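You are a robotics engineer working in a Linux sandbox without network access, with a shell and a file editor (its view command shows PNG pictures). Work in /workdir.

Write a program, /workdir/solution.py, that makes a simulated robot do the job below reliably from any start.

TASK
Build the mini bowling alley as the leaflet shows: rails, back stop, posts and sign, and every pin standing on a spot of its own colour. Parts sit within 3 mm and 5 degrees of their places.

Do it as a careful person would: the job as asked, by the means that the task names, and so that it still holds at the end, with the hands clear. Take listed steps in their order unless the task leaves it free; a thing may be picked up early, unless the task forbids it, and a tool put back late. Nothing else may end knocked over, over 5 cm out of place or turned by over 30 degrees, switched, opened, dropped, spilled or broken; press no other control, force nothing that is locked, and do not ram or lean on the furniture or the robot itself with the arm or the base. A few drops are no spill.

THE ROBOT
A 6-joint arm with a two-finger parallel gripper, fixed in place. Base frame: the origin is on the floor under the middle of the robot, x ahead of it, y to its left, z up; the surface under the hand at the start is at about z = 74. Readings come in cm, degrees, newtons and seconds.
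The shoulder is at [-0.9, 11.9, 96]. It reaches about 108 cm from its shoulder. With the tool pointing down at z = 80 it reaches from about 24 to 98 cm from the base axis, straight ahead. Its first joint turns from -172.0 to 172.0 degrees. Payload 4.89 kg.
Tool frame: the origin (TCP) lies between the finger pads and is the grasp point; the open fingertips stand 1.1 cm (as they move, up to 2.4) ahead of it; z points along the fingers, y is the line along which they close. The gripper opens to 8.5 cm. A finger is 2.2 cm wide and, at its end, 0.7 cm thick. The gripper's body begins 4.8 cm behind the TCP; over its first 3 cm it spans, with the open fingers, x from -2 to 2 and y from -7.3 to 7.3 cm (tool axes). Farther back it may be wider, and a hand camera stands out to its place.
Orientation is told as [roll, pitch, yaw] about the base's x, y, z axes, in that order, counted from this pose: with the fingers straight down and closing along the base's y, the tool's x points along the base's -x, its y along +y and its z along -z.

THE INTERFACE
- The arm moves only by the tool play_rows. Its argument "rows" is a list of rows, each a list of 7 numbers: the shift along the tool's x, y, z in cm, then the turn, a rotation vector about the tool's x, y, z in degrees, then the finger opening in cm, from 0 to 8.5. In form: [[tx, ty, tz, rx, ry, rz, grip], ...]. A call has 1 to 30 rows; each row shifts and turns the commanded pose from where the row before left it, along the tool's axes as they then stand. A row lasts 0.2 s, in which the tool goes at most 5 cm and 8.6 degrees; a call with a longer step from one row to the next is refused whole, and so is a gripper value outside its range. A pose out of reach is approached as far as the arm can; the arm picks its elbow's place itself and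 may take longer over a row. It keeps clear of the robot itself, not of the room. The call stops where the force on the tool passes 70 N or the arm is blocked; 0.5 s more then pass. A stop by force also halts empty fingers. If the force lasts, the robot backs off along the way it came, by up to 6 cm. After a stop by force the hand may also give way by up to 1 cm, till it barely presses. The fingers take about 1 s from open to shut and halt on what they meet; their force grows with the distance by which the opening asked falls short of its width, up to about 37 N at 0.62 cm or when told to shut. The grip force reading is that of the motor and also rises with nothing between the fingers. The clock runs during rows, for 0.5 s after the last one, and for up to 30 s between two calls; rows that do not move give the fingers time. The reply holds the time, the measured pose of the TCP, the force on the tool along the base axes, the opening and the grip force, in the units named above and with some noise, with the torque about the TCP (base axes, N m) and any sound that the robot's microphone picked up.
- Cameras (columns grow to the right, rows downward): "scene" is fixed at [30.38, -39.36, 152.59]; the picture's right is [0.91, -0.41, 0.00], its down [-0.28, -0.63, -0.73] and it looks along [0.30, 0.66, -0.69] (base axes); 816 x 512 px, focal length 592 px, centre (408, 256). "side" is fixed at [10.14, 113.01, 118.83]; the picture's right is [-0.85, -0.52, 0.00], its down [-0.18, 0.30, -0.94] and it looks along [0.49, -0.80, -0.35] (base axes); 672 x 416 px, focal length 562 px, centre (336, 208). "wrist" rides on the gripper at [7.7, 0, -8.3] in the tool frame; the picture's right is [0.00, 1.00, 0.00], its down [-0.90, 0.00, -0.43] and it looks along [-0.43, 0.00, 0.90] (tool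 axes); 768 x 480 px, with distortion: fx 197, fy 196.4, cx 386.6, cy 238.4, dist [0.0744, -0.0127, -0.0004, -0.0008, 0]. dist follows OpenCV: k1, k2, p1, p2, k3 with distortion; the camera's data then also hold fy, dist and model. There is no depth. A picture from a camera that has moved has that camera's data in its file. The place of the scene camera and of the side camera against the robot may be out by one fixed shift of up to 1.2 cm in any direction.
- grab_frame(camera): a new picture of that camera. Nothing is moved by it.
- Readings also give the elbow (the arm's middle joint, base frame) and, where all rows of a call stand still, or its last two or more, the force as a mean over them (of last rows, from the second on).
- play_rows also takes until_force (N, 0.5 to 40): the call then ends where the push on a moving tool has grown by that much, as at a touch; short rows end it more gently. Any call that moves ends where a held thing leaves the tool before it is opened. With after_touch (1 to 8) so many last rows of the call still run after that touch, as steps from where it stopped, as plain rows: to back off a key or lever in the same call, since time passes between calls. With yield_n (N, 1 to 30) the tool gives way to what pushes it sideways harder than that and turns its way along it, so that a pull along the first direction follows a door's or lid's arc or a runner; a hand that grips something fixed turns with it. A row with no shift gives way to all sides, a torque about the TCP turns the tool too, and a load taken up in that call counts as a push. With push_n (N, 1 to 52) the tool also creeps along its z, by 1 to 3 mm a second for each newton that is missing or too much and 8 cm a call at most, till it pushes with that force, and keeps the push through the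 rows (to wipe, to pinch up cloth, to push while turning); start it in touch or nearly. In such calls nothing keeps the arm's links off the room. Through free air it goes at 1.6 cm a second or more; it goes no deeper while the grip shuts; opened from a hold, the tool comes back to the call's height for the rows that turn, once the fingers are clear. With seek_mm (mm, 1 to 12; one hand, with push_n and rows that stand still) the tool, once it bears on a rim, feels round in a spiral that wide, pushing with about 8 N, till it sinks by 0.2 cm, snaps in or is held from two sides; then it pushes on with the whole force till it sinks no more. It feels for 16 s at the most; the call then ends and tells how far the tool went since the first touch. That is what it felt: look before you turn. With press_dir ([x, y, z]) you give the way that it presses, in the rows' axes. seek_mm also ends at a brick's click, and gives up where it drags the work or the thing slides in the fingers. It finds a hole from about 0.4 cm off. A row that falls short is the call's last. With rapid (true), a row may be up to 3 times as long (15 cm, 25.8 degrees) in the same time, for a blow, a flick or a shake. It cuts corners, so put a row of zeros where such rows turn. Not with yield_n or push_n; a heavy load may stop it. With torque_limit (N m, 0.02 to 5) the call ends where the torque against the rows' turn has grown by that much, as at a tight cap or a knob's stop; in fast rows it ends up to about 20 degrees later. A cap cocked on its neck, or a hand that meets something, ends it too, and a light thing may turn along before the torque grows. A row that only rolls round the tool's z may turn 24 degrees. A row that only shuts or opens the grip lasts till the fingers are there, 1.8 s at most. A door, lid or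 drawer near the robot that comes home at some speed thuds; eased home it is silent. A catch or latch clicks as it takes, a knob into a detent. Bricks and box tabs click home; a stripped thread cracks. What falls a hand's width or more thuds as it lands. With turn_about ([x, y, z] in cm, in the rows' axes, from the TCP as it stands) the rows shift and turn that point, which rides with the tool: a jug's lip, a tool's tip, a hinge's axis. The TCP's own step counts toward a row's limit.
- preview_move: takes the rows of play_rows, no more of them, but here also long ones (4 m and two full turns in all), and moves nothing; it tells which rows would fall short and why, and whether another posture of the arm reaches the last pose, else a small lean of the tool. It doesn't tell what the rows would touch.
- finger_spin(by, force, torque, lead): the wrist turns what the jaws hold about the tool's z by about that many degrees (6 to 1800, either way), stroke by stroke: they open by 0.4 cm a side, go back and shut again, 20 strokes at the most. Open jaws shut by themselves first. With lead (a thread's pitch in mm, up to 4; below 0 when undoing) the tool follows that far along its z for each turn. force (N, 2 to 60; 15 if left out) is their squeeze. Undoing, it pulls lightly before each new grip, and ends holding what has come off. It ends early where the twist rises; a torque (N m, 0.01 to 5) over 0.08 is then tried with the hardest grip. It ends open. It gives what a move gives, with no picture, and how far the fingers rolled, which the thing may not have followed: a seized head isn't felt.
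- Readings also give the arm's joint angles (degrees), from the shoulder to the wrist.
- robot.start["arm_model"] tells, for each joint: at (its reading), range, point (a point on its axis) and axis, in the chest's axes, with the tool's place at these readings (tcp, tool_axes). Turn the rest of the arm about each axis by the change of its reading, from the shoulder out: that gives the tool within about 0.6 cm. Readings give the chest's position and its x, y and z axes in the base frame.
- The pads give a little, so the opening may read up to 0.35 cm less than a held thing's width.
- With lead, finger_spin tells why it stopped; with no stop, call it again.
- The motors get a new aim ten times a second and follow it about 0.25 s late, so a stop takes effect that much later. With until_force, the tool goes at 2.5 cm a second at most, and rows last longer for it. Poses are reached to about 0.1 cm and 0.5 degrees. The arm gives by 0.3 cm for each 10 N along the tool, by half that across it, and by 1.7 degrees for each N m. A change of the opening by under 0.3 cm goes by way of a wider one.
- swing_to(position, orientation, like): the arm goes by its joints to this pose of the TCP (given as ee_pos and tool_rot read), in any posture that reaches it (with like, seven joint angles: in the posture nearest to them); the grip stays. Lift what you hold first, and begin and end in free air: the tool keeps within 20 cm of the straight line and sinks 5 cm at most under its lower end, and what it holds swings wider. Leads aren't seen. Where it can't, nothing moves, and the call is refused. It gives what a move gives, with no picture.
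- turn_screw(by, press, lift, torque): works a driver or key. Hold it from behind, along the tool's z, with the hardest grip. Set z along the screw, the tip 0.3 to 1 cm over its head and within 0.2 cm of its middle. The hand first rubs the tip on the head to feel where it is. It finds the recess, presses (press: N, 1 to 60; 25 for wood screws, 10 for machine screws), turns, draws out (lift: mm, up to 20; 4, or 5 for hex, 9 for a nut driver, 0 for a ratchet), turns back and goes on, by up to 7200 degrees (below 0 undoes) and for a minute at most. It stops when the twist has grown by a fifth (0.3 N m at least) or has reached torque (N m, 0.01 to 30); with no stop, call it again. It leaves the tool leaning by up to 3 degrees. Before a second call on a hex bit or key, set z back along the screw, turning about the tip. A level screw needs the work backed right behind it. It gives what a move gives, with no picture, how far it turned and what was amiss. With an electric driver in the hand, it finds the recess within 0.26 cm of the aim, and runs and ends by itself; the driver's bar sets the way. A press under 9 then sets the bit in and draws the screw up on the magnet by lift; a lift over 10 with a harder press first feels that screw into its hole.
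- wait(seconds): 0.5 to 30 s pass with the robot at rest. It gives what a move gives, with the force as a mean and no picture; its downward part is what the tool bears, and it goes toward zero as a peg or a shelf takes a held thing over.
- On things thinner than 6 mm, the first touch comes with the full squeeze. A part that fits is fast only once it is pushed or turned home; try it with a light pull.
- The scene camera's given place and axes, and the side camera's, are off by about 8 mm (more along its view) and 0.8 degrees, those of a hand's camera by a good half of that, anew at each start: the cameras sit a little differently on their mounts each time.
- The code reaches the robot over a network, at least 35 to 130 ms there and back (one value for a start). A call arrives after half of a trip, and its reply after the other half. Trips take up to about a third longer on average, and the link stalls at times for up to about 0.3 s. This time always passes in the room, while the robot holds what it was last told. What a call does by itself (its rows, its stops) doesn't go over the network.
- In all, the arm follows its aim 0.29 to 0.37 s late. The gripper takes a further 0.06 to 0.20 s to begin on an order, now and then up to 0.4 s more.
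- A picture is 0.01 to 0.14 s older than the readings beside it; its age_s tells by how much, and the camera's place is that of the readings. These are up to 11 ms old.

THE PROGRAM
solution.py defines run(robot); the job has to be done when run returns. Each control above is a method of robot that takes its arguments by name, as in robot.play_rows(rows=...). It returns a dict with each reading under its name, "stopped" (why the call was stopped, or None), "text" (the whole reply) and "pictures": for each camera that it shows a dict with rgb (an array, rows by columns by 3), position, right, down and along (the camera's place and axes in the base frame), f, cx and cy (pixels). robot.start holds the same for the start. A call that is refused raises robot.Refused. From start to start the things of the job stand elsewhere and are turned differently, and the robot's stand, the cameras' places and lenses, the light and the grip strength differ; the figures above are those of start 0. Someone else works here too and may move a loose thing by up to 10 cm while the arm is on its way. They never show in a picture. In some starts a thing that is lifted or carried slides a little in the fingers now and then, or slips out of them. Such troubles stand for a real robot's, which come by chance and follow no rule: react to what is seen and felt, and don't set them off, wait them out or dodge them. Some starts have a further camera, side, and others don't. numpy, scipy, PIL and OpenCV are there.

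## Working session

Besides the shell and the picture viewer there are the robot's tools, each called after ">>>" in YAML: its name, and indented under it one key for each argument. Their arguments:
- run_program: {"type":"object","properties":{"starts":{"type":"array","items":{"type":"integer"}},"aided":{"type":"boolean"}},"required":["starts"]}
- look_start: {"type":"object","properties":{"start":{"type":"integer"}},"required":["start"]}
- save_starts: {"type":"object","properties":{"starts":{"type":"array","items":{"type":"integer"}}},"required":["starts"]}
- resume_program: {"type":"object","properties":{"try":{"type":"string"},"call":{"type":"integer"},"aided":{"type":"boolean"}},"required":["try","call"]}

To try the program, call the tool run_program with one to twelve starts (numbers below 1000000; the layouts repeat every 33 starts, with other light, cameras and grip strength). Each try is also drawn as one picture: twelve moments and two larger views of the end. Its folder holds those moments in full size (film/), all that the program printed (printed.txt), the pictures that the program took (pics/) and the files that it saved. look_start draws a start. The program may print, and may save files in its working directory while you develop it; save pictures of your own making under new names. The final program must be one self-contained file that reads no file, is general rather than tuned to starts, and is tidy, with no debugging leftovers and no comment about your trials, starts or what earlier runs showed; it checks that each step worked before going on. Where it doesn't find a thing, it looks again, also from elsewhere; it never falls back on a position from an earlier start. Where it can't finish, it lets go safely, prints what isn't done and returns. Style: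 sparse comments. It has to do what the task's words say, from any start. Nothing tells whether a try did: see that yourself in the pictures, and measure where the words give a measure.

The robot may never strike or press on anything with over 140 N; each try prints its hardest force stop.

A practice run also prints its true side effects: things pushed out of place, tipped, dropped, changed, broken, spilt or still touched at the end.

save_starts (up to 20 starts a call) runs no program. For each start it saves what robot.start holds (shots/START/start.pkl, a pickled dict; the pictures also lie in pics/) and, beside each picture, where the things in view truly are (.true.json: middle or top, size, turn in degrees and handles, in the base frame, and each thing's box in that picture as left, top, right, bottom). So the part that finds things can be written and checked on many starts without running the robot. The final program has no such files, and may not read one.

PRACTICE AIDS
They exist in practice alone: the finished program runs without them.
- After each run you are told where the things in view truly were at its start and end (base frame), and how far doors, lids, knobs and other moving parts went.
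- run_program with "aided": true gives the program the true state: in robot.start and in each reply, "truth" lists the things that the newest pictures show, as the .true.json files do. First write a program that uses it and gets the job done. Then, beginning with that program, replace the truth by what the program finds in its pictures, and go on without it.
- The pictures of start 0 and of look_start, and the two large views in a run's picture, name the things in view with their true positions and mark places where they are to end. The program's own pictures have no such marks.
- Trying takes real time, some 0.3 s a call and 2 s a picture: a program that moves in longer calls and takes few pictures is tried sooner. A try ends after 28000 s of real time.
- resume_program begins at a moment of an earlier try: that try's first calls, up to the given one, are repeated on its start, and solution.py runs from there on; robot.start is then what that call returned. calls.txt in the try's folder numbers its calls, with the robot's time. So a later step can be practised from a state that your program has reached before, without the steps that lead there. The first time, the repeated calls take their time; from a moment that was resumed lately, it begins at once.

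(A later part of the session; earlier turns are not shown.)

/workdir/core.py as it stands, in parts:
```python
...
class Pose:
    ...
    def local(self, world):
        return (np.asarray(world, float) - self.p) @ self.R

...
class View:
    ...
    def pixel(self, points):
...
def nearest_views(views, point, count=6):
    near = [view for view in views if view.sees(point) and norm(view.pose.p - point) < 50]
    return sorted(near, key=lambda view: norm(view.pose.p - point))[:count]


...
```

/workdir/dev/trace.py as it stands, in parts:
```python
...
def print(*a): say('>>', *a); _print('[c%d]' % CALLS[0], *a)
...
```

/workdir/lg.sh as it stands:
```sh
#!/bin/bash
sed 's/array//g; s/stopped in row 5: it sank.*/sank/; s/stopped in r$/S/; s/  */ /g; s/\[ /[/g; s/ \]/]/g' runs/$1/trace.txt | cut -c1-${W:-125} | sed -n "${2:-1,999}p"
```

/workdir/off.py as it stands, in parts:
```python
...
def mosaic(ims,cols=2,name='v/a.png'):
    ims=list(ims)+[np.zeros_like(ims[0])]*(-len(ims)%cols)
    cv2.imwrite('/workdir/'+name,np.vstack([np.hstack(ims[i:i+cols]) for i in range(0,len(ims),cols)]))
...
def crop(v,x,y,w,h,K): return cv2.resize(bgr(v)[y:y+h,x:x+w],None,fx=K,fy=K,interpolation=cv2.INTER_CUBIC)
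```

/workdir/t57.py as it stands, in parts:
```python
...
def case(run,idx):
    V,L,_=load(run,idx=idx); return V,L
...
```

>>> run_program:
  starts: [29,43,30]
  aided: true

```text
start 29: the program ran to its end; ended at 1078 s after 730 calls; force stops 0; side effects: none; picture: runs/034_start29/film.png
truly, at the start (base frame, cm): side rail middle [71.8, 31.0, 78.2], turned -90.0 degrees; side rail middle [76.0, 31.0, 78.2], turned -90.0 degrees; back stop middle [65.0, 4.5, 79.3], turned 0.0 degrees; dowel post middle [60.0, -7.5, 81.6], turned -90.0 degrees; dowel post middle [66.0, -7.5, 81.6], turned -90.0 degrees; strike sign middle [54.8, -2.7, 77.6], turned -174.0 degrees; red bottle pin middle [56.7, 56.9, 79.1], turned 20.0 degrees; yellow bottle pin middle [51.6, 71.7, 79.1], turned 1.0 degrees; yellow bottle pin middle [55.7, 65.7, 79.1], turned 30.0 degrees; green bottle pin middle [66.3, 80.9, 78.2], turned -89.0 degrees; green bottle pin middle [50.2, 80.8, 78.2], turned 7.0 degrees; green bottle pin middle [62.4, 70.7, 79.1], turned 173.0 degrees; blue bottle pin middle [46.2, 61.3, 79.1], turned 10.0 degrees; blue bottle pin middle [64.3, 62.7, 79.1], turned -173.0 degrees; blue bottle pin middle [46.6, 70.0, 79.1], turned -15.0 degrees; blue bottle pin middle [71.6, 72.0, 79.1], turned 16.0 degrees
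truly, at the end (base frame, cm): side rail middle [47.8, 31.7, 78.4], turned -90.0 degrees; side rail middle [67.4, 31.6, 78.4], turned -90.0 degrees; back stop middle [57.5, 14.1, 80.4], turned 0.0 degrees; dowel post middle [59.9, 5.3, 78.0], turned -173.0 degrees; dowel post middle [50.4, 11.0, 83.0], turned -101.0 degrees; strike sign middle [54.8, -2.7, 77.6], turned -174.0 degrees; red bottle pin middle [56.7, 56.9, 79.1], turned 20.0 degrees; yellow bottle pin middle [51.6, 71.7, 79.1], turned 1.0 degrees; yellow bottle pin middle [55.7, 65.7, 79.1], turned 30.0 degrees; green bottle pin middle [66.3, 80.9, 78.2], turned -89.0 degrees; green bottle pin middle [50.2, 80.8, 78.2], turned 7.0 degrees; green bottle pin middle [62.4, 70.7, 79.1], turned 173.0 degrees; blue bottle pin middle [46.2, 61.3, 79.1], turned 10.0 degrees; blue bottle pin middle [64.3, 62.7, 79.1], turned -173.0 degrees; blue bottle pin middle [46.6, 70.0, 79.1], turned -15.0 degrees; blue bottle pin middle [71.6, 72.0, 79.1], turned 16.0 degrees
[c73] rail: test
[c190] rail: test
[c338] post: a move was stopped: test drop
[c428] post: a move was stopped: test drop
[c478] post: not found
[c528] post: not found
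[c578] post: not found
[c628] post: not found
[c678] post: not found
[c728] post: not found
[c728] ABORT troubles
[c728] errors r0.06 r0.08 b0.09 p0.08 p8.74/66 s17.64 b43.50 b44.23 b44.97 b44.77 g49.68 g49.06 g48.85 y39.91 y40.15 r27.25

start 43: the program ran to its end; ended at 859 s after 587 calls; force stops 0; side effects: none; picture: runs/034_start43/film.png
truly, at the start (base frame, cm): side rail middle [71.8, -24.0, 78.2], turned -90.0 degrees; side rail middle [76.0, -24.0, 78.2], turned -90.0 degrees; back stop middle [65.0, -50.5, 79.3], turned 0.0 degrees; dowel post middle [60.0, -62.5, 81.6], turned -90.0 degrees; dowel post middle [66.0, -62.5, 81.6], turned -90.0 degrees; strike sign middle [64.3, -56.9, 77.6], turned 14.0 degrees; red bottle pin middle [51.5, 7.7, 79.1], turned -170.0 degrees; yellow bottle pin middle [59.0, 24.3, 78.2], turned 46.0 degrees; yellow bottle pin middle [40.6, 14.9, 75.5], turned 88.0 degrees; green bottle pin middle [57.9, 16.2, 79.1], turned 25.0 degrees; green bottle pin middle [66.7, 24.5, 78.2], turned 46.0 degrees; green bottle pin middle [82.0, 25.5, 75.5], turned -178.0 degrees; blue bottle pin middle [61.9, 3.2, 79.1], turned 100.0 degrees; blue bottle pin middle [39.7, 24.7, 78.2], turned 59.0 degrees; blue bottle pin middle [71.5, 15.9, 79.1], turned 134.0 degrees; blue bottle pin middle [91.2, 8.0, 78.2], turned 174.0 degrees
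truly, at the end (base frame, cm): side rail middle [47.6, -23.2, 78.4], turned -90.0 degrees; side rail middle [67.2, -23.2, 78.4], turned -90.0 degrees; back stop middle [57.4, -40.8, 80.4], turned 0.0 degrees; dowel post middle [64.4, -44.0, 83.0], turned 18.0 degrees; dowel post middle [50.5, -44.0, 83.0], turned 110.0 degrees; strike sign middle [57.4, -44.1, 88.5], turned 0.0 degrees; red bottle pin middle [51.5, 7.7, 79.1], turned -170.0 degrees; yellow bottle pin middle [59.0, 24.3, 78.2], turned 46.0 degrees; yellow bottle pin middle [40.6, 14.9, 75.5], turned 88.0 degrees; green bottle pin middle [57.9, 16.2, 79.1], turned 25.0 degrees; green bottle pin middle [66.7, 24.5, 78.2], turned 46.0 degrees; green bottle pin middle [82.0, 25.5, 75.5], turned -178.0 degrees; blue bottle pin middle [61.9, 3.2, 79.1], turned 100.0 degrees; blue bottle pin middle [39.7, 24.7, 78.2], turned 59.0 degrees; blue bottle pin middle [71.5, 15.9, 79.1], turned 134.0 degrees; blue bottle pin middle [91.2, 8.0, 78.2], turned 174.0 degrees
[c75] rail: test
[c194] rail: test
[c341] post: a move was stopped: test drop
[c429] post: it slipped out
[c511] sign: a move was stopped: test drop
[c585] Not done: blue pin on spot 1, blue pin on spot 2, blue pin on spot 3, blue pin on spot 4, green pin on spot 5, green pin on spot 6, green pin on spot 7, yellow pin on spot 8, yellow pin on spot 9, red pin on spot 10
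[c585] errors r0.11 r0.09 b0.03 p0.10 p0.03 s0.08 b41.68 b40.70 b40.19 b40.19 g49.49 g49.23 g49.39 y46.63/90 y48.21/90 r33.47

start 30: the program ran to its end; ended at 1273 s after 845 calls; force stops 0; side effects: none; picture: runs/034_start30/film.png
truly, at the start (base frame, cm): side rail middle [76.8, 16.0, 78.2], turned -90.0 degrees; side rail middle [81.0, 16.0, 78.2], turned -90.0 degrees; back stop middle [70.0, -10.5, 79.3], turned 0.0 degrees; dowel post middle [65.0, -22.5, 81.6], turned -90.0 degrees; dowel post middle [71.0, -22.5, 81.6], turned -90.0 degrees; strike sign middle [57.5, -26.6, 77.6], turned 175.0 degrees; red bottle pin middle [67.0, 43.1, 79.1], turned -90.0 degrees; yellow bottle pin middle [77.8, 54.2, 79.1], turned -59.0 degrees; yellow bottle pin middle [59.6, 43.4, 79.1], turned 79.0 degrees; green bottle pin middle [51.2, 61.2, 78.2], turned 116.0 degrees; green bottle pin middle [56.7, 49.7, 79.1], turned -158.0 degrees; green bottle pin middle [76.5, 38.6, 79.1], turned 162.0 degrees; blue bottle pin middle [46.3, 42.7, 75.5], turned 92.0 degrees; blue bottle pin middle [67.0, 49.3, 79.1], turned -90.0 degrees; blue bottle pin middle [55.1, 55.0, 79.1], turned -173.0 degrees; blue bottle pin middle [72.1, 65.6, 78.2], turned 162.0 degrees
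truly, at the end (base frame, cm): side rail middle [52.8, 17.0, 78.4], turned -90.0 degrees; side rail middle [72.4, 16.9, 78.4], turned -90.0 degrees; back stop middle [62.4, -0.6, 80.4], turned 0.0 degrees; dowel post middle [69.5, -3.9, 83.0], turned 112.0 degrees; dowel post middle [55.5, -3.8, 83.0], turned 7.0 degrees; strike sign middle [62.5, -3.9, 88.5], turned 180.0 degrees; red bottle pin middle [67.0, 43.1, 79.1], turned -90.0 degrees; yellow bottle pin middle [77.8, 54.2, 79.1], turned -59.0 degrees; yellow bottle pin middle [59.6, 43.4, 79.1], turned 79.0 degrees; green bottle pin middle [51.2, 61.2, 78.2], turned 116.0 degrees; green bottle pin middle [56.7, 49.7, 79.1], turned -158.0 degrees; green bottle pin middle [76.5, 38.6, 79.1], turned 162.0 degrees; blue bottle pin middle [46.3, 42.7, 75.5], turned 92.0 degrees; blue bottle pin middle [67.0, 49.3, 79.1], turned -90.0 degrees; blue bottle pin middle [55.1, 55.0, 79.1], turned -173.0 degrees; blue bottle pin middle [72.1, 65.6, 78.2], turned 162.0 degrees
[c75] rail: test
[c195] rail: test
[c261] rail: a move was stopped: stopped in row 2: the held thing left the tool; the commanded pose is now the measured one
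[c412] post: it slipped out
[c474] post: it does not show where it was
[c536] post: it does not show where it was
[c621] post: a move was stopped: stopped in row 8: the held thing left the tool; the commanded pose is now the measured one
[c684] post: a move was stopped: stopped in row 7: the held thing left the tool; the commanded pose is now the measured one
[c771] sign: a move was stopped: test drop
[c843] ABORT troubles
[c843] errors r0.08 r0.05 b0.11 p0.01 p0.05/180 s0.07 b40.82/90 b42.10/90 b43.81/90 b45.91/90 g36.45 g34.41 g32.85 y32.35 y32.77 r28.50
```

```bash
cd /workdir && W=125 ./lg.sh 034_start30 | grep -v 'let_go\|lower\|load\|lane moved' | cut -d' ' -f2- | sed -n 8,70p; echo;  W=140 ./lg.sh 034_start43 | grep -v 'let_go\|lower\|load\|lane moved' | cut -d' ' -f2- | sed -n '/DROP post/,$p'
```

```text
c125 p57] stock bl bl bl blL gr gr gr ye ye re ra raL ba po po si
c125 p57] loose [('bl', [-16.2, 26.8, -0.8], 'e[0.03 0.07 -0.01] t91.2/90'), ('ra', [-1.5, 2.5, 0.2], 'e[-0. 0.04 0.14] 
c133 p61] panel rail True [0.93 2.59 0.35] yaw 88.9 e[0.05 0.15 0.22] t90.8/90 dyaw -0.0
c133 p61] take rail [0.93 2.59 0.31] tilt 90/0 s 4.5 open 4.3 e[0.05 0.15 0.22] t90.0/90 dyaw -0.0
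c153 p66] panel rail True [8.48 -3.18 1.98] yaw 89.8 e[0. 0.24 0.2] t89.9/90 dyaw -0.2
c153 p66] take rail [7.93 -3.35 -0.59] tilt 0/60 s -10.5 open 2.5 e[-0.13 0.17 -0.85] t60.0/90 dyaw -0.2
c171 p70] seek [-0.04 0.17 -0.76] sank
c179 p73] panel rail True [-9.71 0.71 -0.96] yaw 90.0 e[0.06 0.01 0.] t0.1/0 dyaw 0.1
c184 p75] panel rail True [18.74 -0.02 -1.13] yaw 90.0 e[0.11 0.01 0.03] t0.1/0 dyaw 0.1
c184 p75] take rail [18.74 -0.02 -1.13] tilt 0/0 s -5.0 open 2.0 e[0.11 0.01 0.03] t0.1/0 dyaw 0.1
c195 p76] LAID rail
c195 p76] >> rail: test
c245 p100] stock bl bl bl blL gr gr gr ye ye re ra* raL ba si po po
c245 p100] loose [('bl', [-16.2, 26.8, -0.8], 'e[0.01 0.07 0.03] t90.9/90'), ('ra', [6.0, 2.6, 0.2], 'e[0.05 -0.01 0.14]
c253 p104] panel rail True [3.63 2.6 0.34] yaw 90.0 e[0.05 0.01 0.19] t91.2/90 dyaw 0.0
c253 p104] take rail [3.63 2.6 0.28] tilt 90/0 s 4.5 open 4.3 e[0.05 0.01 0.19] t90.0/90 dyaw 0.0
c261 p105] >> rail: a move was stopped: stopped in row 2: the held thing left the tool; the commanded pose is now the me
c312 p129] stock bl bl bl blL gr gr gr ye ye re ra* raL ba si po po
c312 p129] loose [('bl', [-16.3, 26.8, -0.9], 'e[-0.05 0.08 -0.11] t90.9/90'), ('ra', [5.9, 3.1, 0.4], 'e[-0.03 0.08 0.2
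c320 p133] panel rail True [3.59 2.99 0.25] yaw 90.4 e[0. 0.02 0.16] t90.1/90 dyaw 0.5
c320 p133] take rail [3.59 2.99 0.25] tilt 90/0 s 4.5 open 4.3 e[0. 0.02 0.16] t90.0/90 dyaw 0.5
c340 p138] panel rail True [-8.47 -3.19 2.04] yaw 89.5 e[0.05 0.18 0.23] t90.6/90 dyaw -0.4
c340 p138] take rail [-7.52 -3.48 -1.4] tilt 0/49 s -10.5 open 3.1 e[0.24 0.07 -1.18] t48.7/90 dyaw -0.4
c358 p142] seek [0.18 -0.04 -0.67] None
c366 p145] panel rail True [9.98 0.74 -0.89] yaw 89.9 e[0.11 -0.04 0.07] t0.0/0 dyaw -0.1
c370 p147] panel back stop True [7.5 -26.49 -1.09] yaw 0.1 e[0.04 -0.06 0.02] t0.1/0 dyaw 0.1
c370 p147] take back stop [7.5 -26.49 -1.09] tilt 0/0 s 0.0 open 2.0 e[0.04 -0.06 0.02] t0.1/0 dyaw 0.1
c389 p152] panel back stop True [-0.11 -16.84 0.03] yaw 0.0 e[0.08 -0.09 0.04] t0.2/0 dyaw 0.1
c395 p155] post e[-0.02 0.03 -0.12] t0.2/0
c401 p158] post e[-0.02 0.07 -0.1] t0.4/0
c403 p159] take post [8.33 -38.42 -1.58] tilt 0/0 s -0.0 open 2.8 e[-0.02 0.03 -0.12] t0.2/0
c411 p161] DROP post [-6.99 -20. 19.9]
c412 p161] >> post: it slipped out
c462 p185] stock bl bl bl blL gr gr gr ye ye re ra* ra* ba* si po po
c462 p185] loose [('bl', [-16.5, 26.8, -0.9], 'e[0.01 0.06 -0.11] t89.9/90')] racks 13
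c468 p188] post e[-0.01 0.07 -0.07] t0.4/0
c474 p191] >> post: it does not show where it was
c524 p215] stock bl bl bl blL gr gr gr ye ye re ra* ra* ba* si po po
c524 p215] loose [('bl', [-16.4, 26.8, -0.9], 'e[0.04 0.07 -0.08] t90.5/90')] racks 13
c530 p218] post e[-0.04 0.04 -0.11] t0.3/0
c536 p221] >> post: it does not show where it was
c586 p245] stock bl bl bl blL gr gr gr ye ye re ra* ra* ba* si po po
c586 p245] loose [('bl', [-16.5, 26.8, -1.0], 'e[-0.05 0.07 -0.14] t90.3/90')] racks 12
c592 p248] post e[-0.01 0.02 -0.16] t0.3/0
c598 p251] post e[-0.05 0.06 -0.09] t0.4/0
c600 p252] take post [-7.02 -19.89 -0.22] tilt 0/0 s -0.0 open 2.8 e[-0.01 0.02 -0.16] t0.3/0
c615 p255] take post [2.47 -38.6 -1.56] tilt 0/0 s 0.0 open 2.8 e[-0.05 0.06 -0.09] t0.4/0
c621 p256] >> post: a move was stopped: stopped in row 8: the held thing left the tool; the commanded pose is now the m
c671 p280] stock bl bl bl blL gr gr gr ye ye re ra* ra* ba* po* si poL
c671 p280] loose [('bl', [-16.6, 26.5, -0.9], 'e[-0.02 0.04 -0.1] t90.2/90'), ('po', [6.4, -27.8, -0.2], 'e[0.01 0.09 0
c677 p283] post e[0.01 0.04 -0.01] t96.6/84
c679 p284] take post [8.47 -21.52 0.58] tilt 55/42 s 2.0 open 2.8 e[0.03 0.07 0.] t96.7/84
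c684 p285] >> post: a move was stopped: stopped in row 7: the held thing left the tool; the commanded pose is now the m
c734 p309] stock bl bl bl blL gr gr gr ye ye re ra* ra* ba* po* si poL
c734 p309] loose [('bl', [-16.5, 26.6, -0.9], 'e[0.04 0.09 -0.09] t90.0/90'), ('po', [6.6, -27.5, -0.1], 'e[-0. 0.23 0.
c740 p312] post e[0.02 0.11 0.] t96.7/84
c742 p313] take post [8.61 -21.39 0.59] tilt 55/42 s 2.0 open 2.8 e[-0.02 0.1 0.] t96.8/84
c763 p317] panel sign True [-4.93 -42.72 -1.43] yaw 174.8 e[0.01 0.07 0.03] t0.3/0 dyaw -0.3
c763 p317] take sign [-4.93 -42.72 -1.43] tilt 0/0 s -0.0 open 2.0 e[0.01 0.07 0.03] t0.3/0 dyaw -0.3
c770 p318] DROP sign [-0.63 -22.68 19.7]
c771 p318] >> sign: a move was stopped: test drop
c821 p342] stock bl bl bl blL gr gr gr ye ye re ra* ra* ba* po* po* si
c821 p342] loose [('bl', [-16.5, 26.5, -0.9], 'e[0.02 0.08 -0.12] t90.4/90')] racks 10

c340 p131] DROP post [8.56 -38.43 16.3]
c341 p131] >> post: a move was stopped: test drop
c391 p155] stock bl bl bl bl gr gr grL yeL ye re ra* ra* ba* si po po
c391 p155] loose [('gr', [24.7, 49.7, -0.7], 'e[0.01 0.03 0.08] t91.1/90'), ('ye', [-17.0, 39.0, -0.8], 'e[-0.02 0.04 -0.02] t91.3/90')
c397 p158] post e[0. 0.08 -0.09] t0.4/0
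c403 p161] post e[-0.01 0.04 -0.14] t0.1/0
c405 p162] take post [8.6 -38.37 -1.56] tilt 0/0 s -0.0 open 2.8 e[0. 0.08 -0.09] t0.4/0
c420 p165] take post [2.56 -38.42 -1.61] tilt 0/0 s -0.0 open 2.8 e[-0.01 0.04 -0.14] t0.1/0
c428 p167] DROP post [7.04 -20.06 19.78]
c429 p167] >> post: it slipped out
c479 p191] stock bl bl bl bl gr gr grL yeL ye re ra* ra* ba* po* si po
c479 p191] loose [('gr', [24.7, 49.7, -0.7], 'e[0.01 0.03 0.08] t91.1/90'), ('ye', [-17.0, 39.0, -0.9], 'e[-0.07 0.07 -0.04] t91.0/90')
c485 p194] post e[-0.02 0.14 -0.13] t0.6/0
c487 p195] take post [7. -19.78 -0.2] tilt 0/1 s -0.0 open 2.8 e[-0.02 0.14 -0.13] t0.6/0
c504 p199] panel sign True [6.89 -32.93 -1.43] yaw 14.4 e[0.02 -0.05 0.04] t0.0/0 dyaw 0.5
c504 p199] take sign [6.89 -32.93 -1.43] tilt 0/0 s 0.0 open 2.0 e[0.02 -0.05 0.04] t0.0/0 dyaw 0.5
c510 p200] DROP sign [1.39 -22.71 20.93]
c511 p200] >> sign: a move was stopped: test drop
c561 p224] stock bl bl bl bl gr gr grL yeL ye re ra* ra* ba* po* po* si
c561 p224] loose [('gr', [24.6, 49.7, -0.8], 'e[-0.04 0.03 0.07] t90.9/90'), ('ye', [-17.0, 39.0, -0.8], 'e[-0.03 0.02 -0.03] t91.0/90
c565 p226] panel sign True [4.24 -27.74 -0.7] yaw 9.2 e[-0.08 0.1 0.05] t5.1/6 dyaw 0.3
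c565 p226] take sign [4.24 -27.74 -0.7] tilt 0/5 s 0.0 open 2.0 e[-0.08 0.1 0.05] t5.1/6 dyaw 0.3
c583 p231] panel sign True [-0.04 -20.03 9.52] yaw -0.2 e[-0.03 0.04 0.09] t0.1/0 dyaw -0.2
c585 p231] >> Not done: blue pin on spot 1, blue pin on spot 2, blue pin on spot 3, blue pin on spot 4, green pin on spot 5, green pin
c585 p231] >> errors r0.11 r0.09 b0.03 p0.10 p0.03 s0.08 b41.68 b40.70 b40.19 b40.19 g49.49 g49.23 g49.39 y46.63/90 y48.21/90 r33.47
c585 p231] end
```

```bash
cd /workdir && W=140 ./lg.sh 034_start29 | grep -v 'let_go\|lower\|load\|lane moved' | cut -d' ' -f2- | sed -n '/DROP post/,$p' | head -18; cat > t79.py <<'EOF'
from t57 import *
d=raw('034_start29'); n=len(d['views']); V,L=case('034_start29',range(n-24,n))
c=L.local([59.9,5.3,78.0]); print(c)
vs=nearest_views(V,np.array([59.9,5.3,78.0]),2)
ims=[]
for v in vs:
    x,y=v.pixel(np.array([59.9,5.3,78.0])).astype(int); ims.append(crop(v,max(0,min(x-130,508)),max(0,min(y-100,280)),260,200,2))
mosaic(ims)
EOF
python t79.py
```

```text
c337 p129] DROP post [7.99 -37.49 19.89]
c338 p129] >> post: a move was stopped: test drop
c389 p153] stock bl bl bl bl gr gr gr ye ye re ra* ra* ba* si po po
c389 p153] loose [] racks 7
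c395 p156] post e[-0.01 -0.03 -0.04] t0.0/0
c401 p159] post e[0.01 0.02 -0.08] t0.1/0
c403 p160] take post [8.72 -38.25 -1.54] tilt 0/0 s -0.0 open 2.8 e[-0.01 -0.03 -0.04] t0.0/0
c421 p163] take post [2.73 -38.35 -1.58] tilt 0/0 s 0.0 open 2.8 e[0.01 0.02 -0.08] t0.1/0
c427 p164] DROP post [5.76 -25.13 19.95]
c428 p164] >> post: a move was stopped: test drop
c478 p188] stock bl bl bl bl gr gr gr ye ye re ra* ra* ba* po* si
c478 p188] loose [] racks 8
c478 p188] >> post: not found
c528 p212] stock bl bl bl bl gr gr gr ye ye re ra* ra* ba* po* si
c528 p212] loose [] racks 13
c528 p212] >> post: not found
c578 p236] stock bl bl bl bl gr gr gr ye ye re ra* ra* ba* po* si
c578 p236] loose [] racks 11
[  2.53 -25.57   1.65]
```

View /workdir/v/a.png

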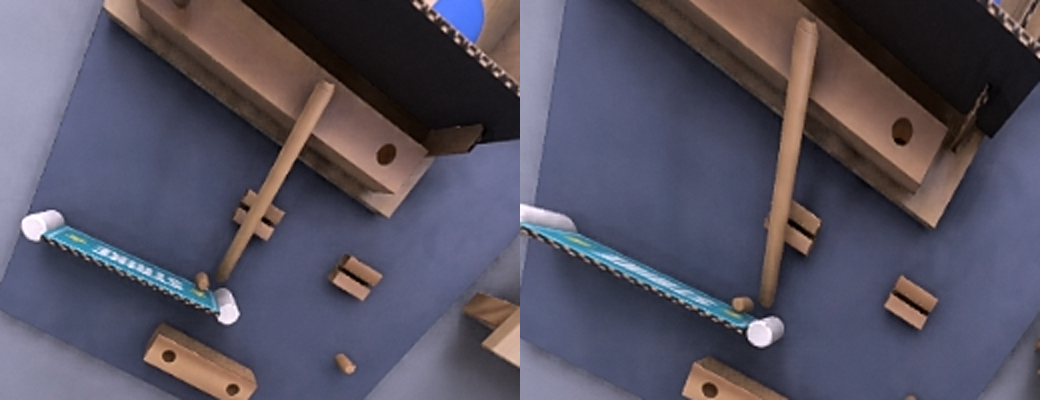

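```bash
cd /workdir; ls; wc -l p/*.py
```

```text
ba1.py
ba2.py
build.py
cal5.npy
caps.npy
col.py
col2.py
common.py
core.py
dev
e1.py
e2.py
e3.py
e4.py
e5.py
ed.py
g1.py
g2.py
g3.py
geo.py
lg.sh
loc_cases.pkl
mkres.py
mock.py
mon.sh
mount4.npy
mv.py
off.py
or1.py
p
p_bak_ctx10
p_bak_ctx8
p_bak_ctx9
pics
reg.py
runs
shots
solution.py
src
start0
t1.py
t10.py
t11.py
t12.py
t13.py
t14.py
t15.py
t16.py
t17.py
t18.py
t19.py
t2.py
t20.py
t21.py
t22.py
t23.py
t24.py
t25.py
t26.py
t27.py
t28.py
t29.py
t3.py
t30.py
t31.py
t32.py
t33.py
t34.py
t35.py
t36.py
t37.py
t38.py
t39.py
t4.py
t40.py
t41.py
t42.py
t43.py
t44.py
t45.py
t5.py
t50.py
t51.py
t52.py
t53.py
t54.py
t55.py
t56.py
t57.py
t58.py
t59.py
t6.py
t60.py
t61.py
t62.py
t63.py
t64.py
t65.py
t66.py
t67.py
t68.py
t69.py
t7.py
t70.py
t71.py
t72.py
t73.py
t74.py
t75.py
t76.py
t77.py
t78.py
t79.py
t8.py
t9.py
tab.py
tab2.py
tl.py
tri.py
v
   319 p/10_base.py
   153 p/20_arm.py
    80 p/30_lane.py
   486 p/40_parts.py
   243 p/50_find.py
   134 p/60_room.py
   637 p/70_job.py
  2052 total
```

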